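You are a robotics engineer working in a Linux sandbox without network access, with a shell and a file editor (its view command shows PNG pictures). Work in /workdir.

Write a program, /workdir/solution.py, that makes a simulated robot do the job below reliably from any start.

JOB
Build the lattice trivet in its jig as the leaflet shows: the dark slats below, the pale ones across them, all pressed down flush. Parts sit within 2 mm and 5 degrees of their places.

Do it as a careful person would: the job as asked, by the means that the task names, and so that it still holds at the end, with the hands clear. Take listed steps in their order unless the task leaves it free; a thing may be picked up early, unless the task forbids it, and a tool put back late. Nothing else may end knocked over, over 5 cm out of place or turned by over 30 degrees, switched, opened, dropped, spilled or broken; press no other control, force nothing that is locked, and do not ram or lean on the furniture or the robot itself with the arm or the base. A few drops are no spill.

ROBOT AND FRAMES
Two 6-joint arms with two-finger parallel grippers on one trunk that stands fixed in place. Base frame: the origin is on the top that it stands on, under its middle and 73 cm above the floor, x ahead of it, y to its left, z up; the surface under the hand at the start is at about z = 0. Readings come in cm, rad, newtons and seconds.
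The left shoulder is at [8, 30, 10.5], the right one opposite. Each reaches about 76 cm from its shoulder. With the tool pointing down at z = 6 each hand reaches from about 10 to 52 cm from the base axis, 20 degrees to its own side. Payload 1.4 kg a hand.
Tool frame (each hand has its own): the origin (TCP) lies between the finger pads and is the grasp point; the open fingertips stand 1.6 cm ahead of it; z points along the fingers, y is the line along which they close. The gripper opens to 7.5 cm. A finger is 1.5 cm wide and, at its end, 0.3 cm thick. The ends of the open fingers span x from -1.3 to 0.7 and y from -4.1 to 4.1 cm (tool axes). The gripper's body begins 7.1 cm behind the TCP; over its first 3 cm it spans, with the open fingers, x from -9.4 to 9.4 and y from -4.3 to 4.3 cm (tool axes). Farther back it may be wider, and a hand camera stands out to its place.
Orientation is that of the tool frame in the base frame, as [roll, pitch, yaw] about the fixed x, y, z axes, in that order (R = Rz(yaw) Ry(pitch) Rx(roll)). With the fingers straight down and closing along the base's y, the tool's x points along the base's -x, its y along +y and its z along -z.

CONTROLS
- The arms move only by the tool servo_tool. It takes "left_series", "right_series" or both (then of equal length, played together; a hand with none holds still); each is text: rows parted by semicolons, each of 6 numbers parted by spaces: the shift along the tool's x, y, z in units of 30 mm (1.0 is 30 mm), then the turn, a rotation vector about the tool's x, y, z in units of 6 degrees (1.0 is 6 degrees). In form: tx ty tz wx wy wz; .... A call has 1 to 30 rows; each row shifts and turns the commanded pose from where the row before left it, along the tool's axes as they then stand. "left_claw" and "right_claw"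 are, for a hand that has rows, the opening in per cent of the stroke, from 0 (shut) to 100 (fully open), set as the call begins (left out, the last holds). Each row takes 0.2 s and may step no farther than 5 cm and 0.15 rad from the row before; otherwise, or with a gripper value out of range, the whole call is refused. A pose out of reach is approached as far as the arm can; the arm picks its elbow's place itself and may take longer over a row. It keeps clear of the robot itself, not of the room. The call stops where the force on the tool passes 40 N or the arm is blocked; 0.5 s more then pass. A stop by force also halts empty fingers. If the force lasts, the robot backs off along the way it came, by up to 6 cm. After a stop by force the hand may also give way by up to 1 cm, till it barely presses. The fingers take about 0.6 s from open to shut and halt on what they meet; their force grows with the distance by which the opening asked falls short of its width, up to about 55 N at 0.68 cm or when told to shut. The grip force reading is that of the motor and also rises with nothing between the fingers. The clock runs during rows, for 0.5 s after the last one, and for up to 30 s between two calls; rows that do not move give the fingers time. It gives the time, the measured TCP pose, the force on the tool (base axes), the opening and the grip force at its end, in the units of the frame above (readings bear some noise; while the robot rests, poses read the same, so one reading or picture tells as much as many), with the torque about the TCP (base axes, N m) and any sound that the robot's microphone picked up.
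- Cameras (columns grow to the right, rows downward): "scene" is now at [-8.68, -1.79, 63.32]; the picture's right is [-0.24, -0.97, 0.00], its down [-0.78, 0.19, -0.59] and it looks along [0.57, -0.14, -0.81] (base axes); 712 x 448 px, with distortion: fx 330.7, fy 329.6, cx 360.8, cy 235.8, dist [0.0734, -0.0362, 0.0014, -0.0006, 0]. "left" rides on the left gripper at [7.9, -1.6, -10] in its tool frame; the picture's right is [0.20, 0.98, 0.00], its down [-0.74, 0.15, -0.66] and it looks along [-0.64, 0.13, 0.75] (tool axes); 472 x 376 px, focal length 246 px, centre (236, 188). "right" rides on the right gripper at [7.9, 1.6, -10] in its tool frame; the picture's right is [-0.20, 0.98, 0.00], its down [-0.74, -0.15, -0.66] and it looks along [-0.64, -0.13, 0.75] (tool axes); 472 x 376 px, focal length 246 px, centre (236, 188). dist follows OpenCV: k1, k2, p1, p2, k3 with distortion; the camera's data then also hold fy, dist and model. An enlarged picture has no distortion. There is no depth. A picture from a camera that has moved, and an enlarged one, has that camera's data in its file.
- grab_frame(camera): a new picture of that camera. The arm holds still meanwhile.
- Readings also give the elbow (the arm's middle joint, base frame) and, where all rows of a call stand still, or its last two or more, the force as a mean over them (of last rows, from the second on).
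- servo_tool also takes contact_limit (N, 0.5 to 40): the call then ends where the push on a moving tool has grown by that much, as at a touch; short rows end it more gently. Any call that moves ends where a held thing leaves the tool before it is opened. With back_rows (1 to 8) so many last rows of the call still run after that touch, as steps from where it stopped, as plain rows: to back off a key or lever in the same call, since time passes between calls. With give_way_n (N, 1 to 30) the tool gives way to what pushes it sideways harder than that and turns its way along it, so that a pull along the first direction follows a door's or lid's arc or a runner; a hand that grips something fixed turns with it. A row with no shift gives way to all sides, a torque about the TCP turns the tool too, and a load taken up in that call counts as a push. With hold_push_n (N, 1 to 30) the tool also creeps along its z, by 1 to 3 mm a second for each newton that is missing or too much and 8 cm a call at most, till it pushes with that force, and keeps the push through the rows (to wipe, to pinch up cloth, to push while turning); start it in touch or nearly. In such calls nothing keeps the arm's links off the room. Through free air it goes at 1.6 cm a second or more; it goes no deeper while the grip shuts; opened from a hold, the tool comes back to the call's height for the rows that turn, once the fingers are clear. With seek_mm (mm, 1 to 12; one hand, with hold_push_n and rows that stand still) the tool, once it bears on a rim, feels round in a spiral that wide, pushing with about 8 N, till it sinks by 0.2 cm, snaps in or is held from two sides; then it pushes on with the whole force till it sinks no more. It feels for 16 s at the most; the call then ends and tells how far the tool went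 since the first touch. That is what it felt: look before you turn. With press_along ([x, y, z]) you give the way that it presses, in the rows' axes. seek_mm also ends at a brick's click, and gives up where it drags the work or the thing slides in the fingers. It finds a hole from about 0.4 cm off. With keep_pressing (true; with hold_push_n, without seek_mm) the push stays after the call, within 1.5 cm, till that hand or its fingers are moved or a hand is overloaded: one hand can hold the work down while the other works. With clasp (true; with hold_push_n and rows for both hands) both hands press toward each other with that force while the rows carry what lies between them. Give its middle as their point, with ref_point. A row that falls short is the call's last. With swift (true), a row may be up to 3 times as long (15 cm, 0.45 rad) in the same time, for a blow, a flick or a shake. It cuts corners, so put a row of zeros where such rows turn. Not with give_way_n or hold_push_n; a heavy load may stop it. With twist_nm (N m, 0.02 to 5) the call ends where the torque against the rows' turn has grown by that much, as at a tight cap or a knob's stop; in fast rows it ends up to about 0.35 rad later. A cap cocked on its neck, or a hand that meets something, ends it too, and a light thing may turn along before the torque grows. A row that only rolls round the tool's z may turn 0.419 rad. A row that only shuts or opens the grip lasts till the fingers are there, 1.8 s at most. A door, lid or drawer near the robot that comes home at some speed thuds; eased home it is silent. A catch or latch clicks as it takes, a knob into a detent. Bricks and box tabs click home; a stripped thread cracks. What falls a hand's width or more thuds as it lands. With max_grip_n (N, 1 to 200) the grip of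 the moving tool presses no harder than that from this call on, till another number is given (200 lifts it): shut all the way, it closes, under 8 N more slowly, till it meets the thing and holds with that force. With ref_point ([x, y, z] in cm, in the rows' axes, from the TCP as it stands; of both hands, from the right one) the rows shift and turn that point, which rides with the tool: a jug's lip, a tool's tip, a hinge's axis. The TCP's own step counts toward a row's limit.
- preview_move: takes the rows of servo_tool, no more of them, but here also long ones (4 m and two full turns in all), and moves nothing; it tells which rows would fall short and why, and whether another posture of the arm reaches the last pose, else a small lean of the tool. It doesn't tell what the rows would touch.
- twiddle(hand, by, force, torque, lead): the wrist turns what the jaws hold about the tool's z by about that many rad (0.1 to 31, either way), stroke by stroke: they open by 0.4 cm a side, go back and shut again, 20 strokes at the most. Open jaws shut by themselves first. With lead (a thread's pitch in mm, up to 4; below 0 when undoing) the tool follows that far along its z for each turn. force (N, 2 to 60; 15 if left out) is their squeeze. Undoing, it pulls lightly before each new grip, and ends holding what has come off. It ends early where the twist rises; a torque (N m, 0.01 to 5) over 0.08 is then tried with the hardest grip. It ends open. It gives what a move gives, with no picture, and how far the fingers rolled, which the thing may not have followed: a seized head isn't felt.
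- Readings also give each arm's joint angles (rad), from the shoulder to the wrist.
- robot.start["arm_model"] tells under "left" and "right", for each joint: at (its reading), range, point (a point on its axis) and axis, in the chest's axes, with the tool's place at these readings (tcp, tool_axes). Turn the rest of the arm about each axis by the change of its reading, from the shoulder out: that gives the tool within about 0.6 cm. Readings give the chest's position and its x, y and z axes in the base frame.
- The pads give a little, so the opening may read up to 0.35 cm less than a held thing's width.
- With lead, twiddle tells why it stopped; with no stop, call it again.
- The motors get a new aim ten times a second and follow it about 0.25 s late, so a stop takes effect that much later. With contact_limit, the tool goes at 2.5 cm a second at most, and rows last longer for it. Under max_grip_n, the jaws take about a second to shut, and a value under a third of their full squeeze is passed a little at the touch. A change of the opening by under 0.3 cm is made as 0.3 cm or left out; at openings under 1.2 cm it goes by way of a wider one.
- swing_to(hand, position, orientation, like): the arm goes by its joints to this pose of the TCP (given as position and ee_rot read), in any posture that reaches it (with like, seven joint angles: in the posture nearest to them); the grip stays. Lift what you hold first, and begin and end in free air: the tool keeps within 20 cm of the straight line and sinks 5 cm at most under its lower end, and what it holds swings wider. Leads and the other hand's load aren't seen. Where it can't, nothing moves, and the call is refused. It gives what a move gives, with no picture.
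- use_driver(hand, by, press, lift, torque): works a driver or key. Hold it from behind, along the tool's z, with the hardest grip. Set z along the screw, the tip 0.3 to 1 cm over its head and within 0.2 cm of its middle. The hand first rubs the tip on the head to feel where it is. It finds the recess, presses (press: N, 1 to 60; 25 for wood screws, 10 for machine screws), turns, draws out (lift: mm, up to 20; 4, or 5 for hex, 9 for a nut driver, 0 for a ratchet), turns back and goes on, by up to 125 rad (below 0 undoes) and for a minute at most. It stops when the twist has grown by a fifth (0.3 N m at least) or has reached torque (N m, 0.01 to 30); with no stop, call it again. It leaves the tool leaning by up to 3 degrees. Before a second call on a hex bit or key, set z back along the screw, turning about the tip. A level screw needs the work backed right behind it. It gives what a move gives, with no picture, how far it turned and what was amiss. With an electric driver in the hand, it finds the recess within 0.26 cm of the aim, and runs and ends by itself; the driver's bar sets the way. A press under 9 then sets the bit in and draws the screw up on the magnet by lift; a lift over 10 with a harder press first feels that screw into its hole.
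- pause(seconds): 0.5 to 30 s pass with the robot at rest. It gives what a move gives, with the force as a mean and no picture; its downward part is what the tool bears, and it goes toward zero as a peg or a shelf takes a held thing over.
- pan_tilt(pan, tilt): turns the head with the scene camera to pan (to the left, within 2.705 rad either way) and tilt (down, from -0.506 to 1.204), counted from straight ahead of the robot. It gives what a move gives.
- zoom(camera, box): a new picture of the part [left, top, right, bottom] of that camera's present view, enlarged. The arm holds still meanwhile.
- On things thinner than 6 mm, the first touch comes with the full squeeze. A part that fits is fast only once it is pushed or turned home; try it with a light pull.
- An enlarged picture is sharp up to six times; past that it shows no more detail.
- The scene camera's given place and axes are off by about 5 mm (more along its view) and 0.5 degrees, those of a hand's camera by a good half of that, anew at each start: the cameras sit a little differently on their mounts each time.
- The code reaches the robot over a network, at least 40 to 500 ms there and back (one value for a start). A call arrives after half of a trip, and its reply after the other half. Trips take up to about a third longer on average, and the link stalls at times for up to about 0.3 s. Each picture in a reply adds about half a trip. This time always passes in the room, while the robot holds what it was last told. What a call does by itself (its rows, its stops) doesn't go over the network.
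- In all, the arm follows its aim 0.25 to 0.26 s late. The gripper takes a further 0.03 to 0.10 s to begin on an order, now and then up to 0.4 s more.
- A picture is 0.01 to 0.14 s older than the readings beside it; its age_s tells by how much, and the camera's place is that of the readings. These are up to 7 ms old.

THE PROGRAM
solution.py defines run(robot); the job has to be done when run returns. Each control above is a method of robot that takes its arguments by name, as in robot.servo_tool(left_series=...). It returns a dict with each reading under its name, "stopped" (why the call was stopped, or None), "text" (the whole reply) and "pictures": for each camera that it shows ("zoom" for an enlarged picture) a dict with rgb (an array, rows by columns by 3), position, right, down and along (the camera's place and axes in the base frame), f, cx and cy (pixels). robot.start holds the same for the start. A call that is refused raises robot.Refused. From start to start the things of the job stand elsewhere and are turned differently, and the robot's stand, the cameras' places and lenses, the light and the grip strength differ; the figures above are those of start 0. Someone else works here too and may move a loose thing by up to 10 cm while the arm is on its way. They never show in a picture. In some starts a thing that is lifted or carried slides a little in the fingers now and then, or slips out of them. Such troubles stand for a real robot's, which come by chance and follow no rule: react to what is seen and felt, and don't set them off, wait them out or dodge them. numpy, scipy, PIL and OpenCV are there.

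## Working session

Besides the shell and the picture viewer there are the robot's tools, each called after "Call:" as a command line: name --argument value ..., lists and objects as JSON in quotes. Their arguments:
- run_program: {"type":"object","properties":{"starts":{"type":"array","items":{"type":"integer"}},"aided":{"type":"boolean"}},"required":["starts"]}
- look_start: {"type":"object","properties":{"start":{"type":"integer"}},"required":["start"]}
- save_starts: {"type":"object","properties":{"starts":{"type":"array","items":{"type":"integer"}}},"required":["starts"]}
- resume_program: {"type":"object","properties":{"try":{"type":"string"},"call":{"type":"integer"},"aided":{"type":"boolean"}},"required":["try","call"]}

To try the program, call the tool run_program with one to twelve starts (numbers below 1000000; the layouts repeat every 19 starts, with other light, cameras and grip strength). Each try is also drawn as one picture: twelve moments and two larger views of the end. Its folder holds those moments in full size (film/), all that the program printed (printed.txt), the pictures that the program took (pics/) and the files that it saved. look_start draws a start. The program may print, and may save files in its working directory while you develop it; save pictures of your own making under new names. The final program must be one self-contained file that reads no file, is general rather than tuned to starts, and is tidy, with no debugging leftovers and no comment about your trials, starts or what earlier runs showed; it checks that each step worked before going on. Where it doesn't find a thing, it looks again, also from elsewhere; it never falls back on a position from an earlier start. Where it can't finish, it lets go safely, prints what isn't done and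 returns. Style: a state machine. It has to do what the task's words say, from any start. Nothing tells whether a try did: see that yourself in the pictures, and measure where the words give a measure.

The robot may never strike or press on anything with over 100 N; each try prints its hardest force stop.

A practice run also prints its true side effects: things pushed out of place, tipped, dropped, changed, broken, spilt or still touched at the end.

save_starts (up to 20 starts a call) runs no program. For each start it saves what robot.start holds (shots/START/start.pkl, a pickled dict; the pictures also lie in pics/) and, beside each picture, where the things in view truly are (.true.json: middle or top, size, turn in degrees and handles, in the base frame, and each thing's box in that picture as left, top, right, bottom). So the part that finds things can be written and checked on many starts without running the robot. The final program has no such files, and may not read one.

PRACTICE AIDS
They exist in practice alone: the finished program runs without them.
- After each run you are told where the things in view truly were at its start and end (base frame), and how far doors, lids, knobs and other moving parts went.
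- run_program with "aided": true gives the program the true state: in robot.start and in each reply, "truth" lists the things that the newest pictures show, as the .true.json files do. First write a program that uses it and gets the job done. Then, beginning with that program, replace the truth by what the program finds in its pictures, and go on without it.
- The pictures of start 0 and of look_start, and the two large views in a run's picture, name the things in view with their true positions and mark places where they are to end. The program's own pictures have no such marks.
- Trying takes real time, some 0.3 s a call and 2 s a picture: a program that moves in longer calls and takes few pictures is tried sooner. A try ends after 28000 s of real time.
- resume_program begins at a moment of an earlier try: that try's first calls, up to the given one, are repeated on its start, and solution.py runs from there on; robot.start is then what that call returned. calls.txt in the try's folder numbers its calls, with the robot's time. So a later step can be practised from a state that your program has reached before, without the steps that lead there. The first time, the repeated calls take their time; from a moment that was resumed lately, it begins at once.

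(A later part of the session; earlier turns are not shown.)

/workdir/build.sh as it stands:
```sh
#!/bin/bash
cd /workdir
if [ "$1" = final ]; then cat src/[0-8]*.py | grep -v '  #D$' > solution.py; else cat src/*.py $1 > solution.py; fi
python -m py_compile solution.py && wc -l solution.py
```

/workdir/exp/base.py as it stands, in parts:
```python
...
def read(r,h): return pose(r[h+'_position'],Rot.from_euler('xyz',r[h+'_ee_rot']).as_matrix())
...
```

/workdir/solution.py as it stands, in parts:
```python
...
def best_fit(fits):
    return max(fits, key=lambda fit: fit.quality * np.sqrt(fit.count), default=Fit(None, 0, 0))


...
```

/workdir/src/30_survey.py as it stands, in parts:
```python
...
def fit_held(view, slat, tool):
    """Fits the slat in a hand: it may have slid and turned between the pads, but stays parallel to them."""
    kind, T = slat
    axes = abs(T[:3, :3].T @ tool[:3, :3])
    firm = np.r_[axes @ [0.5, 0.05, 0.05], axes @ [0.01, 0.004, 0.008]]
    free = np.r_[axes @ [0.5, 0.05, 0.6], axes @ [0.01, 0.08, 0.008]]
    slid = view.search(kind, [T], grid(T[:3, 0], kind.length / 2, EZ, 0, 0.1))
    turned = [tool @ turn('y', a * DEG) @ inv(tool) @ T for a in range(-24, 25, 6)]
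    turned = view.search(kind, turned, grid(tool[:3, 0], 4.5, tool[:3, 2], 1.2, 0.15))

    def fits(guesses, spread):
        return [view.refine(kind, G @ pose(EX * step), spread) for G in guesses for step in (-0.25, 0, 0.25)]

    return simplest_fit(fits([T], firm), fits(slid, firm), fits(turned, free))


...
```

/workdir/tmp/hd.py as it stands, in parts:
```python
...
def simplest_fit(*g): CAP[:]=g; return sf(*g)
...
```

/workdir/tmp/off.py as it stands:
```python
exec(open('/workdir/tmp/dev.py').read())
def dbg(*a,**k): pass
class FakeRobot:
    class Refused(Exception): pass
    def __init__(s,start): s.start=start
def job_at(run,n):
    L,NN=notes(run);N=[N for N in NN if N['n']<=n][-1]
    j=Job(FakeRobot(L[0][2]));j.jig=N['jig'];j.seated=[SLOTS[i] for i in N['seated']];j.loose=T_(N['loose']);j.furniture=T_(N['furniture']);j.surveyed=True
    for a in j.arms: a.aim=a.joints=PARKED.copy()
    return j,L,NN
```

```bash
cd /workdir; sed -n 195,258p src/30_survey.py; cat tmp/hd.py; grep -n "class Fit" -B2 -A12 src/*.py; grep -n "Fit = " src/*.py
```

```text
        for dz in (-0.6, 0, 0.6):
            centre = view.on_plane(pixel, fit.pose[2, 3] + dz)[0]
            for T in rest_poses(kind, centre, heading(fit.pose), roll, things):
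                T[:3, 3] = view.on_plane(pixel, T[2, 3])[0]
                if not any(abs(T - S).max() < 0.01 for S in settled):
                    settled.append(T)
    settled += [T @ turn('x', a * DEG) for T in settled if abs(T[2, 0]) > 0.01 for a in (-12, 12)]
    return best_fit(view.refine(kind, T, rest_spread(T, 0.08, 0.01), things, radii=(4, 3, 2, 1.5, 1)) for T in settled)


def rest_spread(T, height, tilt):
    """The spread for fitting a slat that is free to slide and turn, but hardly to rise or tilt."""
    roll = 0.1 if abs(T[2, 0]) > 0.01 else tilt
    return [1, 1, height, roll, tilt, 0.1] if abs(T[2, 2]) > 0.7 else [1, height, 1, roll, 0.1, tilt]


def overlap(a, b):
    """The share of slat a that runs along slat b."""
    s = np.linspace(-0.5, 0.5, 21)[:, None] * a.shape.length * EX
    return (box_distance(apply(inv(b.pose) @ a.pose, s), b.shape.boxes) < 0.8).mean()


def find_slats(view, wanted, reference, things):
    """Finds the wanted slats (a list of kinds, the long ones first) besides the known things."""
    fits, known = [], [t for t in things if isinstance(t.shape, Slat)]
    for thing in things:
        if thing.shape is LEAFLET:
            view.hide(apply(thing.pose, [(0, -21, 0), (0, 21, 0), (31, 21, 0), (31, -21, 0)]))
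    for kind in dict.fromkeys(wanted):
        scores, angles = bar_scores(view, kind, reference)
        for slat in known + [slat for fit, slat in fits if fit.quality > SURE_SLAT]:
            strike_out(scores, view, slat)
        for _ in range(wanted.count(kind) + 6):
            sure = sum(slat.shape is kind and fit.quality > SURE_SLAT for fit, slat in fits)
            if scores.max() < 0.06 or sure >= wanted.count(kind):
                break
            cell = cv2.minMaxLoc(scores)[3]
            place, yaw = cell_place(*cell, BAR_LEVEL), angles[cell[::-1]]
            cv2.ellipse(scores, cell, (round(4 / CELL), round(1.5 / CELL)), yaw / DEG, 0, 360, 0, -1)
            fit = fit_bar(view, kind, place, yaw, things)
            if fit.quality > GOOD_SLAT and has_slat_colour(view, kind, fit.pose, reference):
                slat = Thing(kind, fit.pose)
                if all(overlap(slat, other) < 0.4 or fit.quality > f.quality for f, other in fits):
                    fits = [(f, o) for f, o in fits if o.shape is not kind or overlap(slat, o) < 0.4] + [(fit, slat)]
                if fit.quality > SURE_SLAT:
                    strike_out(scores, view, slat)
    found = []
    for _, slat in sorted(fits, key=lambda f: -f[0].quality * f[0].count ** 0.3):
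        spare = wanted.count(slat.shape) - sum(t.shape is slat.shape for t in found)
        if spare and all(overlap(slat, t) < 0.4 for t in found + known):
            found.append(slat)
    return found


def fit_lying(view, slat, things):
    """Fits a slat near the place where it was last seen to lie."""
    kind, T = slat
    guesses = [pose(T[:3, 3], rot('z', a * DEG) @ T[:3, :3]) for a in (-3, 0, 3)]
    guesses = view.search(kind, guesses, grid(T[:3, 0], 10, rot('z', heading(T)) @ EY, 1.5, 0.15), things, keep=4)
    fits = [view.refine(kind, G, rest_spread(G, 0.3, 0.03), things) for G in [T] + guesses]
    return simplest_fit(fits[:1], [best_fit(fits)])


def fit_held(view, slat, tool):
exec(open('/workdir/tmp/off.py').read())
from multiprocessing import Pool
CAP=[]
sf=simplest_fit
def simplest_fit(*g): CAP[:]=g; return sf(*g)
def one(d):
    L,NN=notes(d);out=[];H=[N for N in NN if N['tag'].startswith('held')]
    def info(N):
        i=int(L[N['n']][1]['camera']=='right');t=T_(N['things'])[0];exp=N['tools'][i]@N['loads'][i];return i,t,exp,vd(exp,t.pose)
    for k,N in enumerate(H):
        i,t,exp,dv=info(N)
        if abs(dv[4])>1.5 or abs(dv[:3]).max()>.35:
            f=fit_held(view_of(L,N),Thing(t.shape,exp),N['tools'][i])
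            tr=[x for x in L[N['n']][2]['truth'] if KIND.get(x['name']) is t.shape];tr=min(tr,key=lambda x:np.linalg.norm(x['centre']-t.pose[:3,3]),default=None)
            g=[max(c,key=lambda f:f.quality) for c in CAP if c]
            tilt=lambda T:np.degrees(np.arcsin(abs(T[2,0])))
            out.append('%s %d %s %s | %s | new %s | tilt exp %.0f fit %.0f true %s | next %s'%(d[-11:],N['n'],t.shape.name[:10],dv[[0,2,4]],' '.join('%.2f/%d'%x[1:] for x in g),vd(exp,f.pose)[[0,2,4]],tilt(exp),tilt(t.pose),tr and tr['tilt'],info(H[k+1])[3][[0,2,4]] if k+1<len(H) else ''))
    return out
if __name__=='__main__':
    for r in sum(Pool(2).map(one,sorted(glob.glob('/workdir/runs/019*')+glob.glob('/workdir/runs/02[0-3]*'))),[]): print(r)
src/20_vision.py:3:Fit = namedtuple('Fit', 'pose quality count')
```

```bash
cd /workdir; cat src/60_job.py
```

```text
# --------------------------------------------------------- the state machine

PATIENCE, MOST_STEPS = 32, 400
# Where one attempt after another aims a slat: along it toward the hand camera, and across it.
SEATING_AIMS = ((0.06, 0), (0.18, 0), (-0.12, 0), (0.06, 0.13), (0.06, -0.13), (0.35, 0), (-0.3, 0))
PATIENCE = 12  #D


class Job:
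    """Each state is a method that does one step, checks it and returns the next state."""

    def __init__(self, robot):
        self.robot, self.head = robot, Head(robot)
        self.arms = [Arm(robot, 'left'), Arm(robot, 'right')]
        self.random = np.random.default_rng(0)
        self.jig, self.furniture, self.loose, self.seated = None, [], [], []
        self.arm = self.plan = None
        self.surveyed = False
        self.setbacks = self.failures = self.failures_at_grasp = 0

    def run(self):
        state = self.unfold
        for _ in range(MOST_STEPS):
            if state is None or self.setbacks >= PATIENCE:
                break
            dbg(self, '>', state.__name__)  #D
            try:
                state = state()
            except (Trouble, self.robot.Refused, ValueError) as trouble:
                self.note_setback(trouble)
                state = self.recover
        if state is not None:
            self.give_up()
        missing = [slot.kind.name for slot in SLOTS if slot not in self.seated]
        print('Not done, still to be set: ' + ', '.join(missing) if missing else 'The trivet is built.')

    def note_setback(self, what):
        print('Setback: %s.' % what)
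        dbg(self, 'TROUBLE', what)  #D
        self.note_detour()

    def note_detour(self):
        self.setbacks += 1
        self.failures += 1

    # What is known.

    def things(self, but=None):
        return without(assembly(self.seated, self.jig) + self.furniture + self.loose, but)

    def next_slots(self):
        """The empty slots of the leaflet's earliest unfinished step."""
        empty = [slot for slot in SLOTS if slot not in self.seated]
        return [slot for slot in empty if slot.step == empty[0].step]

    def unseen(self):
        """The kinds of the slats that are neither seated, nor in a hand, nor known to lie somewhere."""
        kinds = [slot.kind for slot in SLOTS if slot not in self.seated]
        for slat in self.loose + [arm.load for arm in self.arms if arm.load]:
            if slat.shape in kinds:
                kinds.remove(slat.shape)
        return kinds

    def is_astray(self, slat):
        """Whether a slat lies on the jig or on another slat."""
        below = [Thing(JIG, self.jig)] + [s for s in without(self.loose, slat) if s.pose[2, 3] < slat.pose[2, 3] - 0.3]
        line = apply(slat.pose, np.linspace(-0.48, 0.48, 40)[:, None] * slat.shape.length * EX)
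        return (ground_under(line, below) > 0).any()

    def other(self, arm):
        return without(self.arms, arm)[0]

    def jitter(self):
        """A random cost that grows with each failure in a row, so that another way gets its turn."""
        return self.random.uniform(0, min(self.failures, 4) * 0.7)

    # Small steps shared by the states.

    def park(self, arm):
        if abs(arm.aim - PARKED).max() > 0.1:
            other = self.other(arm)
            things = (self.things() if self.jig is not None else []) + other.as_things(other.joints, other.gap)
            if other.load:
                things.append(Thing(other.load.shape, other.tool @ other.load.pose))
            arm.travel(PARKED, things)

    def take_turn(self, arm):
        self.park(self.other(arm))
        self.arm, self.surveyed = arm, False
        return arm

    def grasp(self, arm, slat):
        """Shuts the fingers on a slat that lies between them."""
        held = inv(arm.tool) @ slat.pose
        quarter = quarter_turns(-held[2, :3])
        arm.set_gap(0)
        dbg(self, 'gap', arm.gap, 'held', held[:3, 3])  #D
        if not -0.4 < arm.gap - width(quarter) < 0.15:
            raise Trouble('the fingers did not close on the %s as they should' % slat.shape.name)
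        along = unit(held[:3, 0] * [1, 0, 1])
        across = EY * np.sign(held[1, 1 + quarter % 2])
        third = np.cross(along, across)
        R = np.c_[along, -third, across] if quarter % 2 else np.c_[along, across, third]
        arm.load = Thing(slat.shape, pose(held[:3, 3] * [1, 0, 1], R))
        self.failures_at_grasp = self.failures

    def regard_load(self, arm):
        """Looks how the slat sits in the hand; returns the view and the slat's pose."""
        view, kind = arm.look(), arm.load.shape
        expected = Thing(kind, arm.tool @ arm.load.pose)
        if length_in_view(kind, inv(arm.load.pose)) < LEAST_IN_VIEW:
            return view, expected
        fit = fit_held(view, expected, arm.tool)
        dbg(self, 'held q %.2f/%d' % (fit.quality, fit.count), vd(arm.tool @ arm.load.pose, fit.pose), view=view, things=[Thing(kind, fit.pose)])  #D
        if fit.quality < GOOD_HELD:
            raise Trouble('the %s is not seen in the %s hand' % (kind.name, arm.name))
        arm.load = Thing(kind, inv(arm.tool) @ fit.pose)
        return view, Thing(kind, fit.pose)

    def regard_jig(self, view, guess, slat, reach):
        """The jig's pose as this hand's camera sees it."""
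        fit = fit_jig(view, guess, reach, seated=self.seated, others=[slat] + self.loose,
                      spread=(0.5, 0.5, 0.3, 0.01, 0.01, 0.03), keep=1)
        if reach > 1:
            fit = best_of_aliases(view, fit, self.seated, [slat] + self.loose)
        dbg(self, 'jig q %.2f/%d' % (fit.quality, fit.count), fit.pose is not None and vd(self.jig, fit.pose), view=view, things=fit.pose is not None and assembly(self.seated, fit.pose) + [slat])  #D
        if fit.quality < GOOD_JIG or np.linalg.norm(fit.pose[:3, 3] - guess[:3, 3]) > reach + 0.4:
            raise Trouble('the jig is not where it was')
        return fit.pose

    def let_go(self, arm, gap):
        """Opens the fingers without pressing, and lifts the hand off."""
        arm.follow([arm.joints], gap, rest=3)
        arm.load = None
        arm.slide_to(pose(EZ * 2.5) @ arm.tool)

    # The states.

    def unfold(self):
        for arm in self.arms:
            arm.follow([arm.raised(arm.aim, 5), PARKED])
        return self.survey

    def survey(self):
        """With both arms out of the way, finds everything anew with the head camera."""
        for arm in self.arms:
            self.park(arm)
        for pan in np.roll(Head.PANS, -(self.failures // 3)):
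            view = self.head.look(float(pan))
            fit = find_jig(view, self.seated, self.jig)
            if fit.quality > GOOD_JIG:
                break
        else:
            raise Trouble('the jig is not to be seen')
        dbg(self, 'survey jig q %.2f' % fit.quality, self.jig is not None and vd(self.jig, fit.pose))  #D
        last, self.jig = self.jig, self.head.level(view, fit.pose, self.jig)
        for arm in self.arms:
            arm.calibrated |= self.jig is last and len(arm.sightings) >= 4
        self.furniture = find_boards(view, self.jig) + find_leaflet(view, self.jig, assembly(self.seated, self.jig))
        self.loose = []
        self.inspect(view)
        self.loose += find_slats(view, self.unseen(), jig_colour(view, self.jig), self.things())
        dbg(self, 'survey', len(self.furniture), len(self.seated), [(s.shape.name, s.pose[:3, 3], attitude(s.pose)) for s in self.loose], view=view, things=self.things())  #D
        self.surveyed = True
        return self.calibrate

    def inspect(self, view):
        """Checks the slots of the upper layer; slats that do not sit flush in them count as loose."""
        upper = [slot for slot in self.seated if slot.kind.look == self.seated[-1].kind.look]
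        for slot in upper + self.next_slots():
            was_seated, self.seated = slot in self.seated, without(self.seated, slot)
            fit = fit_slot(view, slot, self.jig, assembly(self.seated, self.jig))
            dbg(self, 'inspect', SLOTS.index(slot), was_seated, 'q %.2f' % fit.quality, fit.pose is not None and end_offsets(slot.kind, fit.pose, self.jig @ slot.pose).ravel())  #D
            if fit.quality > GOOD_SLAT and has_slat_colour(view, slot.kind, fit.pose, jig_colour(view, self.jig)):
                if is_seated(fit, slot, self.jig):
                    self.seated = sorted(self.seated + [slot], key=SLOTS.index)
                elif slot.kind in self.unseen():
                    self.loose.append(Thing(slot.kind, fit.pose))
            if was_seated and slot not in self.seated:
                self.note_setback('a %s does not sit in its place' % slot.kind.name)

    def calibrate(self):
        """Each hand looks at the jig from several sides, to learn where its readings put it wrong.

        The result counts once the next survey has shown that the jig stood still meanwhile.
        """
        arms = [arm for arm in self.arms if not arm.calibrated]
        for arm in arms:
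            self.take_turn(arm).forget_calibration()
            for q in calibration_postures(arm, self.jig, self.things()):
                arm.travel(q, self.things(), OPEN)
                view = arm.look()
                reach, turns = (2.5, (-2, 0, 2)) if arm.sightings else (5, (-6, -3, 0, 3, 6))
                fit = fit_jig(view, self.jig, reach, np.array(turns) * DEG, self.seated, self.loose)
                if not arm.sightings:
                    fit = best_of_aliases(view, fit, self.seated, self.loose)
                dbg(self, 'calib q %.2f' % fit.quality, fit.pose is not None and vd(view.camera, self.jig @ inv(fit.pose) @ view.camera), fit.pose is not None and vd(self.jig, fit.pose))  #D
                if fit.quality < GOOD_JIG:
                    continue
                if np.linalg.norm(fit.pose[:3, 3] - self.jig[:3, 3]) > reach:
                    arm.forget_calibration()
                    break
                arm.reference = jig_colour(view, fit.pose)
                arm.calibrate(self.jig @ inv(fit.pose) @ view.camera)
            if len(arm.sightings) < 4:
                arm.forget_calibration()
                raise Trouble('the %s hand does not see the jig where it was' % arm.name)
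        return self.survey if arms else self.choose

    def choose(self):
        """Decides which slat is taken next, by which hand and how."""
        for arm in self.arms:
            if arm.load:
                self.take_turn(arm)
                return self.deliver
        slots = self.next_slots()
        if not self.surveyed and (not slots or slots[0].step == 3):
            return self.survey
        if not slots:
            return None
        astray = sorted(filter(self.is_astray, self.loose), key=lambda slat: slat.pose[2, 3])
        slats = astray[-1:] or [slat for slat in self.loose if slat.shape is slots[0].kind]
        if not slats:
            return self.search if self.surveyed else self.survey
        picks = self.picks(slats)
        upright = [pick for pick in picks if attitude(pick.slat.pose) == 0]
        fixed = assembly(self.seated, self.jig) + self.furniture
        self.plan = (cheapest(upright, lambda pick: best_seat(
            pick.arm, pick.grip, [s for s in slots if s.kind is pick.slat.shape], self.jig, fixed)[0])
            or cheapest(upright, lambda pick: 0) or self.pick_for_handover(picks) or cheapest(picks, lambda pick: 0))
        if self.plan:
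            dbg(self, 'plan', self.plan.arm.name, self.plan.slat.shape.name, 'att', attitude(self.plan.slat.pose), 'cost %.1f' % self.plan.cost, 'grip', self.plan.grip[:3, 3], self.plan.grip[:3, 2], self.plan.opening)  #D
            return self.pick
        self.plan = slats
        return self.make_room

    def make_room(self):
        """No hand can grip these slats as they lie: plans to take a neighbour away, or to push one into the open."""
        slats = self.plan
        points = np.vstack([apply(slat.pose, slat_points(slat.shape)) for slat in slats])
        neighbours = [slat for slat in self.loose
                      if box_distance(apply(inv(slat.pose), points), slat.shape.boxes).min() < 1.5]
        self.plan = cheapest(self.picks(neighbours), lambda pick: 0)
        if self.plan:
            return self.pick
        for slat in slats:
            self.plan = plan_push(self.arms, slat, self.things(slat))
            if self.plan:
                return self.push
        raise Trouble('no hand can get at the %s' % slats[0].shape.name)

    def picks(self, slats):
        return [pick._replace(cost=pick.cost + self.jitter())
                for slat in slats for arm in self.arms for pick in pick_ups(arm, slat, self.things(slat))]

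    def receiving_grips(self, taker, kind):
        slots = [slot for slot in self.next_slots() if slot.kind is kind]
        direct = slots and seating_grips(taker, slots, self.jig, assembly(self.seated, self.jig) + self.furniture)
        return direct + [(cost + 6, grip) for cost, grip in grips(kind, 0, (1.2,))]

    def pick_for_handover(self, picks):
        """The best of the picks that leaves the other hand room to take the slat over."""
        options = {}
        for pick in sorted(picks, key=lambda p: p.cost + 0.5 * abs(abs(p.grip[0, 3]) - 5))[:12]:
            taker, kind = self.other(pick.arm), pick.slat.shape
            if taker not in options:
                options[taker] = self.receiving_grips(taker, kind)
            if plan_handover(pick.arm, Thing(kind, inv(pick.grip)), taker, options[taker], self.things(), self.random):
                return pick
        return None

    def search(self):
        """Looks with the hand cameras for a slat that the head camera does not show."""
        kind = self.next_slots()[0].kind
        for arm in self.arms:
            for q in search_postures(self.take_turn(arm), self.things()):
                arm.travel(q, self.things(), OPEN)
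                self.loose += find_slats(arm.look(), self.unseen(), arm.reference, self.things())
                if any(slat.shape is kind for slat in self.loose):
                    return self.choose
        self.setbacks += 5
        raise Trouble('a %s is nowhere to be seen' % kind.name)

    def regard_lying(self, arm, slat, expected, tolerance):
        """The pose of a lying slat as this hand's camera sees it, less a slight roll that the pads will undo."""
        view = arm.look()
        fit = fit_lying(view, Thing(slat.shape, expected), self.things(slat))
        dbg(self, 'lying q %.2f/%d' % (fit.quality, fit.count), fit.pose is not None and vd(expected, fit.pose), view=view, things=[Thing(slat.shape, fit.pose)])  #D
        if fit.quality < GOOD_HELD or (abs(end_offsets(slat.shape, fit.pose, expected)) > tolerance).any():
            raise Trouble('the %s is not where it was' % slat.shape.name)
        return fit.pose @ turn('x', to_vector(inv(fit.pose) @ expected)[3])

    def reach_for(self, arm, slat, grip, opening, height):
        """Brings the hand to this height over its grip on a lying slat, and returns the slat's pose."""
        lookout = arm.raised(arm.joints_for(slat.pose @ grip), STAND_OFF)
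        gap = OPEN if arm.clearance(lookout, self.things(), OPEN) > 1 else opening
        self.take_turn(arm).travel(lookout, self.things(), gap)
        seen = self.regard_lying(arm, slat, slat.pose, 1.5)
        above = pose(EZ * height) @ seen @ grip
        arm.slide_to(above, opening)
        if not (arm.settle(above, [EZ * TIP], 0.12) or arm.settle(above, [EZ * TIP], 0.4, rounds=0)):
            raise Trouble('the %s hand does not get over the %s' % (arm.name, slat.shape.name))
        self.regard_lying(arm, slat, seen, (1.2, 0.7, 0.7))
        return seen

    def pick(self):
        _, arm, slat, grip, opening = self.plan
        seen = self.reach_for(arm, slat, grip, opening, 1.8)
        goal = seen @ grip
        arm.slide_to(goal)
        if abs(arm.tool[2, 3] - goal[2, 3]) > 0.15:
            arm.settle(goal, [EZ * TIP], 0.04, rounds=1)
        dbg(self, 'at grasp', arm.tool[:3, 3] - goal[:3, 3], vd(goal, arm.tool))  #D
        if arm.tool[2, 3] > goal[2, 3] + 0.4:
            raise Trouble('the fingers did not get down beside the %s' % slat.shape.name)
        self.grasp(arm, Thing(slat.shape, seen))
        self.loose = without(self.loose, slat)
        arm.slide_to(pose(EZ * 3) @ goal)
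        self.regard_load(arm)
        return self.deliver

    def deliver(self):
        """Decides what becomes of the slat in the hand."""
        arm = self.arm
        slots = [slot for slot in self.next_slots() if slot.kind is arm.load.shape]
        if not slots or any(map(self.is_astray, self.loose)) or self.failures > self.failures_at_grasp + 1:
            return self.lay_down
        if arm.quarter:
            return self.hand_over
        cost, *self.plan = best_seat(arm, inv(arm.load.pose), slots, self.jig, self.things(), least=0.05)
        return self.seat if cost < np.inf else self.lay_down

    def hand_over(self):
        """Turns a slat upright by passing it to the other hand, which takes it from its upper side."""
        giver, taker, things = self.arm, self.other(self.arm), self.things()
        kind = giver.load.shape
        plan = plan_handover(giver, giver.load, taker, self.receiving_grips(taker, kind), things, self.random)
        if not plan:
            self.note_setback('the %s cannot be handed over' % kind.name)
            return self.lay_down
        giver.travel(giver.joints_for(plan.place @ inv(giver.load.pose)), things)
        before = giver.load.pose
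        _, slat = self.regard_load(giver)
        if abs(to_vector(inv(giver.load.pose) @ before) * [1, 1, 1, 5, 5, 5]).max() > 0.7:
            return self.hand_over
        in_the_way = giver.as_things(giver.joints, giver.gap)
        lookout = taker.joints_for(slat.pose @ plan.grip @ pose(-EZ * STAND_OFF))
        taker.travel(lookout, things + in_the_way + [slat], OPEN)
        view = taker.look()
        guesses = [slat.pose] + view.search(kind, [slat.pose], view.across_view(1.8, 0.15), in_the_way, keep=5)
        fit = best_fit(view.refine(kind, T, [0.6, 0.6, 0.4, 0.02, 0.02, 0.03], in_the_way) for T in guesses)
        dbg(self, 'offered q %.2f/%d' % (fit.quality, fit.count), fit.pose is not None and vd(slat.pose, fit.pose), view=view, things=[Thing(kind, fit.pose), Thing(kind, slat.pose)][:1] + in_the_way)  #D
        if fit.quality < GOOD_HELD:
            raise Trouble('the %s hand does not see the %s held out to it' % (taker.name, kind.name))
        goal = fit.pose @ plan.grip
        taker.slide_to(goal @ pose(-EZ * 2), RECEIVE)
        taker.slide_to(goal)
        taker.settle(goal, [EZ * TIP], 0.1, rounds=2)
        dbg(self, 'at take', vd(goal, taker.tool))  #D
        self.grasp(taker, Thing(kind, fit.pose))
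        gap, giver.load, self.arm = giver.gap + 1.6, None, taker
        giver.set_gap(gap)
        giver.slide_to(giver.tool @ pose(-EZ * STAND_OFF))
        self.park(giver)
        self.regard_load(taker)
        return self.deliver

    def seat(self):
        """Lines the slat up over its slot by the hand camera and presses it down; tries again if it sticks."""
        arm, (slot, place) = self.arm, self.plan
        halts = [HIGH + 0.4] * (slot.kind.look == 'pale') + [slot.catch + 0.35]
        ends = np.outer([-0.5, 0.5], EX * slot.kind.length)

        def tool_for(height, aside=(0, 0)):
            return jig @ place @ pose([*aside, height]) @ inv(arm.load.pose)

        def line_up(T, tolerance, rounds):
            return arm.settle(T, apply(arm.load.pose, ends), tolerance, rounds)

        def look(reach):
            view, slat = self.regard_load(arm)
            seen = self.regard_jig(view, jig, slat, reach)
            dbg(self, '   ERR', end_offsets(slot.kind, slat.pose, seen @ place).ravel(), 'lead', (arm.aim - arm.joints) / DEG, 'F', arm.force)  #D
            return seen, end_offsets(slot.kind, slat.pose, seen @ place)

        jig = self.jig
        arm.travel(arm.raised(arm.joints_for(tool_for(halts[0])), 4.5 - halts[0]), self.things())
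        jig, _ = look(1.5)
        for along, across in SEATING_AIMS:
            if stance_cost(arm, self.jig @ place @ inv(arm.load.pose), self.things(), THICK, least=0.02) == np.inf:
                break
            arm.slide_to(tool_for(halts[0]))
            line_up(tool_for(halts[0]), 0.15, 1)
            jig, _ = look(0.8)
            aside = along * np.sign(arm.load.pose[0, 0]), across
            stations = [tool_for(height, aside) for height in halts]
            if all(line_up(T, 0.07, 8) or line_up(T, 0.12, 3) for T in stations):
                dbg(self, '   settled', end_offsets(slot.kind, arm.tool @ arm.load.pose, jig @ place).ravel())  #D
                arm.slide_to(tool_for(slot.catch - 0.55, aside), step=0.2)
                dbg(self, '   plunged', end_offsets(slot.kind, arm.tool @ arm.load.pose, jig @ place).ravel(), arm.force)  #D
                for force in (4, 9):
                    arm.press(force)
                    dbg(self, '   pressed', end_offsets(slot.kind, arm.tool @ arm.load.pose, jig @ place).ravel(), arm.force)  #D
                jig, offsets = look(0.8)
                arm.follow([arm.joints])
                if offsets[:, 2].mean() < 0.76 * slot.catch and abs(offsets[:, :2]).max() < 0.5:
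                    self.let_go(arm, RELEASE)
                    self.plan = slot, jig
                    return self.verify
            arm.slide_to(pose(EZ * (tool_for(halts[0] + 1)[2, 3] - arm.tool[2, 3])) @ arm.tool)
        self.note_setback('the %s does not go into its slot' % slot.kind.name)
        return self.lay_down

    def verify(self):
        """Looks whether the slat stayed in its place when the hand let go."""
        arm, (slot, jig) = self.arm, self.plan
        arm.follow([arm.raised(arm.aim, 3)], OPEN, rest=3)
        view = arm.look()
        jig = self.regard_jig(view, jig, Thing(slot.kind, jig @ slot.pose), 0.8)
        fit = fit_slot(view, slot, jig, assembly(self.seated, jig))
        dbg(self, 'verify', SLOTS.index(slot), 'q %.2f' % fit.quality, fit.pose is not None and end_offsets(slot.kind, fit.pose, jig @ slot.pose).ravel(), view=view, things=[Thing(slot.kind, fit.pose)])  #D
        if fit.quality < GOOD_SLAT:
            raise Trouble('the %s is not seen in its slot' % slot.kind.name)
        if is_seated(fit, slot, jig):
            self.seated.append(slot)
            self.failures = 0
        else:
            self.note_setback('the %s does not sit flush' % slot.kind.name)
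            self.loose.append(Thing(slot.kind, self.jig @ inv(jig) @ fit.pose))
        return self.choose

    def lay_down(self):
        """Puts the slat on free ground, where a hand that can seat it can take it up."""
        arm, things = self.arm, self.things()
        kind, quarter = arm.load.shape, arm.quarter
        slots = [slot for slot in self.next_slots() if slot.kind is kind]
        next_grips = [(cost + self.jitter(), taker, grip) for taker in self.arms if slots and not quarter
                      for cost, grip in seating_grips(taker, slots, self.jig, things)[:10]]
        place = plan_lay(arm, things, next_grips)
        if place is None:
            place = plan_lay(arm, things)
        if place is None:
            raise Trouble('there is no room to put the %s down' % kind.name)
        dbg(self, 'lay at', place[:3, 3], heading(place) / DEG)  #D
        arm.travel(arm.raised(arm.joints_for(place @ inv(arm.load.pose)), 3), things)
        with contextlib.suppress(Trouble):
            self.regard_load(arm)
        arm.slide_to(pose(-EZ * 0.4) @ place @ inv(arm.load.pose), step=0.5)
        self.let_go(arm, width(quarter) + 1.5)
        self.loose.append(Thing(kind, place))
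        self.note_detour()
        return self.choose if self.failures < 3 else self.survey

    def push(self):
        """Pushes a slat that lies too close to something into the open."""
        arm, slat, touch, shift = self.plan
        dbg(self, 'push', arm.name, shift, touch[:3, 3])  #D
        start = self.reach_for(arm, slat, touch, 0, 2.2) @ touch
        arm.slide_to(start, step=0.5)
        dbg(self, 'at push', arm.tool[:3, 3] - start[:3, 3], arm.force)  #D
        arm.slide_to(pose(shift + unit(shift) * RUN_UP) @ start, step=0.4)
        dbg(self, 'pushed', arm.tool[:3, 3] - start[:3, 3], arm.force)  #D
        arm.slide_to(pose(EZ * 3 - unit(shift) * 0.5) @ arm.tool)
        self.loose = without(self.loose, slat) + [Thing(slat.shape, pose(shift) @ slat.pose)]
        self.note_detour()
        return self.survey

    def recover(self):
        """Feels what the hands still hold and draws them back from where they stand."""
        reply = self.robot.pause(seconds=1)
        for arm in self.arms:
            arm.take(reply)
            if arm.load and not -0.4 < arm.gap - width(arm.quarter) < 0.15:
                arm.load = None
        for arm in sorted(self.arms, key=lambda a: bool(a.load)):
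            if abs(arm.aim - PARKED).max() > 0.1:
                if not arm.load:
                    arm.follow([arm.joints], min(arm.gap + 1.2, OPEN), rest=3)
                    arm.follow([arm.joints_for(arm.tool @ pose(-EZ * back)) for back in (1, 2, 3)])
                elif arm.tool[2, 3] < 10:
                    arm.follow([arm.raised(arm.joints, height) for height in (1, 2, 3)])
        return self.survey

    def give_up(self):
        """Puts down what the hands hold and moves them clear, as far as that can be done."""
        with contextlib.suppress(Trouble, self.robot.Refused):
            self.recover()
        for arm in sorted(self.arms, key=lambda a: bool(a.load)):
            with contextlib.suppress(Trouble, self.robot.Refused):
                if arm.load:
                    self.take_turn(arm)
                    self.lay_down()
                self.park(arm)


def run(robot):
    robot = Rec(robot)  #D
    try:  #D
        Job(robot).run()  #D
    finally:  #D
        robot.save()  #D
    return  #D
    Job(robot).run()
```

```bash
cd /workdir; grep -n "def simplest_fit" -B8 -A16 src/*.py; time python tmp/hd.py > tmp/hd0.txt 2>&1; wc -l tmp/hd0.txt; cut -c1-210 tmp/hd0.txt | head -90
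```

```text
src/20_vision.py-180-    a, b = np.meshgrid(*(np.arange(-(r // step), r // step + 1) * step for r in (reach_a, reach_b)))
src/20_vision.py-181-    return a.reshape(-1, 1) * axis_a + b.reshape(-1, 1) * axis_b
src/20_vision.py-182-
src/20_vision.py-183-
src/20_vision.py-184-def best_fit(fits):
src/20_vision.py-185-    return max(fits, key=lambda fit: fit.quality * np.sqrt(fit.count), default=Fit(None, 0, 0))
src/20_vision.py-186-
src/20_vision.py-187-
src/20_vision.py:188:def simplest_fit(*groups):
src/20_vision.py-189-    """The best fit of the first group, unless one of a later, bolder group is clearly better."""
src/20_vision.py-190-    return max(((fit.quality - 0.04 * k, fit) for k, fits in enumerate(groups) for fit in fits), key=lambda f: f[0])[1]
src/20_vision.py-191-
src/20_vision.py-192-
src/20_vision.py-193-def camera_pose(picture):
src/20_vision.py-194-    U, _, V = np.linalg.svd(np.c_[picture['right'], picture['down'], picture['along']])
src/20_vision.py-195-    return pose(picture['position'], U @ V)
src/20_vision.py-196-
src/20_vision.py-197-
28 tmp/hd0.txt
/019_start0 337 short pale [0.06 0.19 1.67] | 0.46/31 0.46/31 0.56/31 | new [0.06 0.19 1.67] | tilt exp 7 fit 5 true 15 | next [-0.05  0.04  0.02]
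/019_start2 341 short pale [0.4 0.1 0. ] | 0.68/13 0.68/13 0.13/77 | new [0.4 0.1 0. ] | tilt exp 0 fit 0 true 0 | next 
/019_start9 196 long pale  [ 0.16 -1.3  -4.13] | 0.49/37 0.49/37 0.66/41 | new [ 0.16 -1.3  -4.13] | tilt exp 1 fit 5 true 4 | next [-0.01  0.02 -0.  ]
/019_start9 323 short pale [-0.2  -0.85 -7.01] | 0.00/0 0.43/5 | new [-0.2  -0.85 -7.01] | tilt exp 85 fit 78 true 86 | next [ 0.21  0.   -0.  ]
020_start41 140 short dark [-0.02 -0.61 -6.44] | 0.52/41 0.52/41 0.61/40 | new [-0.02 -0.61 -6.44] | tilt exp 0 fit 6 true 9 | next [-0.   -0.03  0.01]
020_start41 199 long pale  [-0.02 -0.12  2.19] | 0.54/34 0.53/34 0.66/36 | new [-0.02 -0.12  2.19] | tilt exp 0 fit 2 true 3 | next [-0.01  0.01 -0.  ]
020_start41 230 long pale  [-0.06 -0.27  3.78] | 0.55/34 0.55/34 0.67/34 | new [-0.06 -0.27  3.78] | tilt exp 0 fit 4 true 3 | next [-0.04  0.04 -0.01]
020_start46 194 long pale  [-0.06 -0.13  2.35] | 0.59/37 0.58/37 0.68/37 | new [-0.06 -0.13  2.35] | tilt exp 0 fit 3 true 3 | next [-0.01  0.02  0.  ]
020_start46 318 short pale [-0.08  0.03 -0.02] | 0.36/51 0.36/51 0.61/51 | new [-0.08  0.03 -0.02] | tilt exp 0 fit 11 true 89 | next [ 0.06 -0.   -0.04]
021_start51 314 long pale  [-0.02 -0.35  4.01] | 0.58/33 0.58/33 0.74/35 | new [-0.02 -0.35  4.01] | tilt exp 0 fit 4 true 3 | next [-0.    0.01 -0.02]
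021_start51 396 short pale [-0.   -0.56 10.54] | 0.38/41 0.40/40 0.65/39 | new [-0.   -0.56 10.54] | tilt exp 0 fit 11 true 9 | next [-0.05 -0.   -0.  ]
021_start53 210 long pale  [-0.12  0.27  1.65] | 0.44/31 0.44/31 0.60/31 | new [-0.12  0.27  1.65] | tilt exp 2 fit 3 true 5 | next [-0.    0.02  0.01]
021_start55 180 long pale  [ 0.4  -0.19 -0.01] | 0.66/36 0.66/36 0.64/37 | new [ 0.4  -0.19 -0.01] | tilt exp 1 fit 1 true 1 | next [ 0.04 -0.04  0.01]
021_start56 250 long pale  [-0.17  0.46 -0.49] | 0.58/35 0.59/34 0.68/32 | new [-0.17  0.46 -0.49] | tilt exp 1 fit 1 true 3 | next [-0.02  0.01  0.  ]
021_start56 264 long pale  [-0.42  0.01  0.  ] | 0.61/37 0.61/37 0.58/30 | new [-0.42  0.01  0.  ] | tilt exp 1 fit 1 true 1 | next [-0.    0.01  0.  ]
021_start69 185 short dark [ 0.27 -1.23 -6.42] | 0.28/52 0.29/52 0.56/57 | new [ 0.27 -1.23 -6.42] | tilt exp 0 fit 6 true 14 | next [-0.01 -0.01 -0.01]
021_start69 233 long pale  [ 0.09  0.04 -1.84] | 0.60/33 0.59/33 0.68/33 | new [ 0.09  0.04 -1.84] | tilt exp 0 fit 2 true 3 | next [-0.01 -0.01 -0.  ]
022_start57 182 short dark [-0.18 -0.83 13.32] | 0.38/39 0.38/39 0.63/43 | new [-0.18 -0.83 13.32] | tilt exp 1 fit 13 true 13 | next [ 0.02 -0.02  0.  ]
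022_start57 257 long pale  [-0.08  0.04  1.7 ] | 0.49/32 0.50/32 0.61/32 | new [-0.08  0.04  1.7 ] | tilt exp 0 fit 2 true 3 | next [ 0.   -0.01  0.  ]
022_start59 269 long pale  [-0.31  0.06  1.62] | 0.51/33 0.52/33 0.64/32 | new [-0.31  0.06  1.62] | tilt exp 0 fit 1 true 1 | next [-0.04  0.06 -0.  ]
022_start59 316 short pale [  0.37   0.67 -16.99] | 0.53/32 0.53/32 0.61/22 | new [  0.37   0.67 -16.99] | tilt exp 7 fit 24 true 14 | next [ 0.    0.03 -0.  ]
023_start63 245 long pale  [-0.35  0.01 -0.  ] | 0.69/44 0.72/44 0.70/43 | new [-0.35  0.01 -0.  ] | tilt exp 1 fit 1 true 1 | next [0.28 0.   0.01]
023_start65 81 long dark  [-4.   -0.01 -0.07] | 0.50/62 0.54/56 0.52/61 | new [-4.   -0.01 -0.07] | tilt exp 20 fit 20 true 68 | next [0.   0.   0.02]
023_start65 95 long dark  [  4.29   1.47 -15.39] | 0.11/37 0.12/36 0.53/11 | new [  4.29   1.47 -15.39] | tilt exp 14 fit 29 true 21 | next [-0.04  0.   -0.  ]
023_start66 304 short pale [-0.04 -0.44 -4.68] | 0.53/39 0.53/40 0.66/41 | new [-0.04 -0.44 -4.68] | tilt exp 0 fit 5 true 5 | next [ 0.05 -0.   -0.  ]
023_start67 278 short pale [ -0.24   0.68 -11.66] | 0.55/30 0.55/30 0.67/24 | new [ -0.24   0.68 -11.66] | tilt exp 0 fit 12 true 2 | next [ 0.1  -0.6  11.27]
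023_start67 280 short pale [ 0.1  -0.6  11.27] | 0.58/26 0.58/26 0.67/30 | new [ 0.1  -0.6  11.27] | tilt exp 1 fit 11 true 11 | next [-0.01  0.01  0.  ]
023_start70 295 short pale [ 0.23  0.68 15.58] | 0.56/30 0.56/30 0.66/25 | new [ 0.23  0.68 15.58] | tilt exp 22 fit 9 true 42 | next [-0.01  0.02 -0.  ]
real	0m3.420s
user	0m5.394s
sys	0m0.905s
```

```bash
cd /workdir; python - <<'E'
p='src/30_survey.py'
s=open(p).read()
old="""    return simplest_fit(fits([T], firm), fits(slid, firm), fits(turned, free))
"""
new="""    unmoved = fits([T], firm)
    best = best_fit(unmoved)
    least = 0.87 * best.count if best.quality > 0.5 else 0  # a turn must not win just by hiding edges
    return simplest_fit(unmoved, fits(slid, firm), [fit for fit in fits(turned, free) if fit.count >= least])
"""
assert old in s
open(p,'w').write(s.replace(old,new))
E
./build.sh; python tmp/hd.py > tmp/hd1.txt 2>&1; diff <(cut -c1-200 tmp/hd0.txt) <(cut -c1-200 tmp/hd1.txt); ./build.sh final; awk 'length>120' solution.py; grep -n "dbg\|Rec(\|truth\|open(" solution.py; python -m pyflakes solution.py 2>&1 | head
```

```text
1803 solution.py
15c15
< 021_start56 264 long pale  [-0.42  0.01  0.  ] | 0.61/37 0.61/37 0.58/30 | new [-0.42  0.01  0.  ] | tilt exp 1 fit 1 true 1 | next [-0.    0.01  0.  ]
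---
> 021_start56 264 long pale  [-0.42  0.01  0.  ] | 0.61/37 0.61/37 0.55/35 | new [-0.42  0.01  0.  ] | tilt exp 1 fit 1 true 1 | next [-0.    0.01  0.  ]
21c21
< 022_start59 316 short pale [  0.37   0.67 -16.99] | 0.53/32 0.53/32 0.61/22 | new [  0.37   0.67 -16.99] | tilt exp 7 fit 24 true 14 | next [ 0.    0.03 -0.  ]
---
> 022_start59 316 short pale [  0.37   0.67 -16.99] | 0.53/32 0.53/32 | new [-0.1  -0.01 -0.  ] | tilt exp 7 fit 24 true 14 | next [ 0.    0.03 -0.  ]
26c26
< 023_start67 278 short pale [ -0.24   0.68 -11.66] | 0.55/30 0.55/30 0.67/24 | new [ -0.24   0.68 -11.66] | tilt exp 0 fit 12 true 2 | next [ 0.1  -0.6  11.27]
---
> 023_start67 278 short pale [ -0.24   0.68 -11.66] | 0.55/30 0.55/30 0.59/29 | new [-0.    0.01 -0.  ] | tilt exp 0 fit 12 true 2 | next [ 0.1  -0.6  11.27]
28c28
< 023_start70 295 short pale [ 0.23  0.68 15.58] | 0.56/30 0.56/30 0.66/25 | new [ 0.23  0.68 15.58] | tilt exp 22 fit 9 true 42 | next [-0.01  0.02 -0.  ]
---
> 023_start70 295 short pale [ 0.23  0.68 15.58] | 0.56/30 0.56/30 0.59/29 | new [-0.04  0.01 -0.  ] | tilt exp 22 fit 9 true 42 | next [-0.01  0.02 -0.  ]
1749 solution.py
python3.13: No module named pyflakes
```

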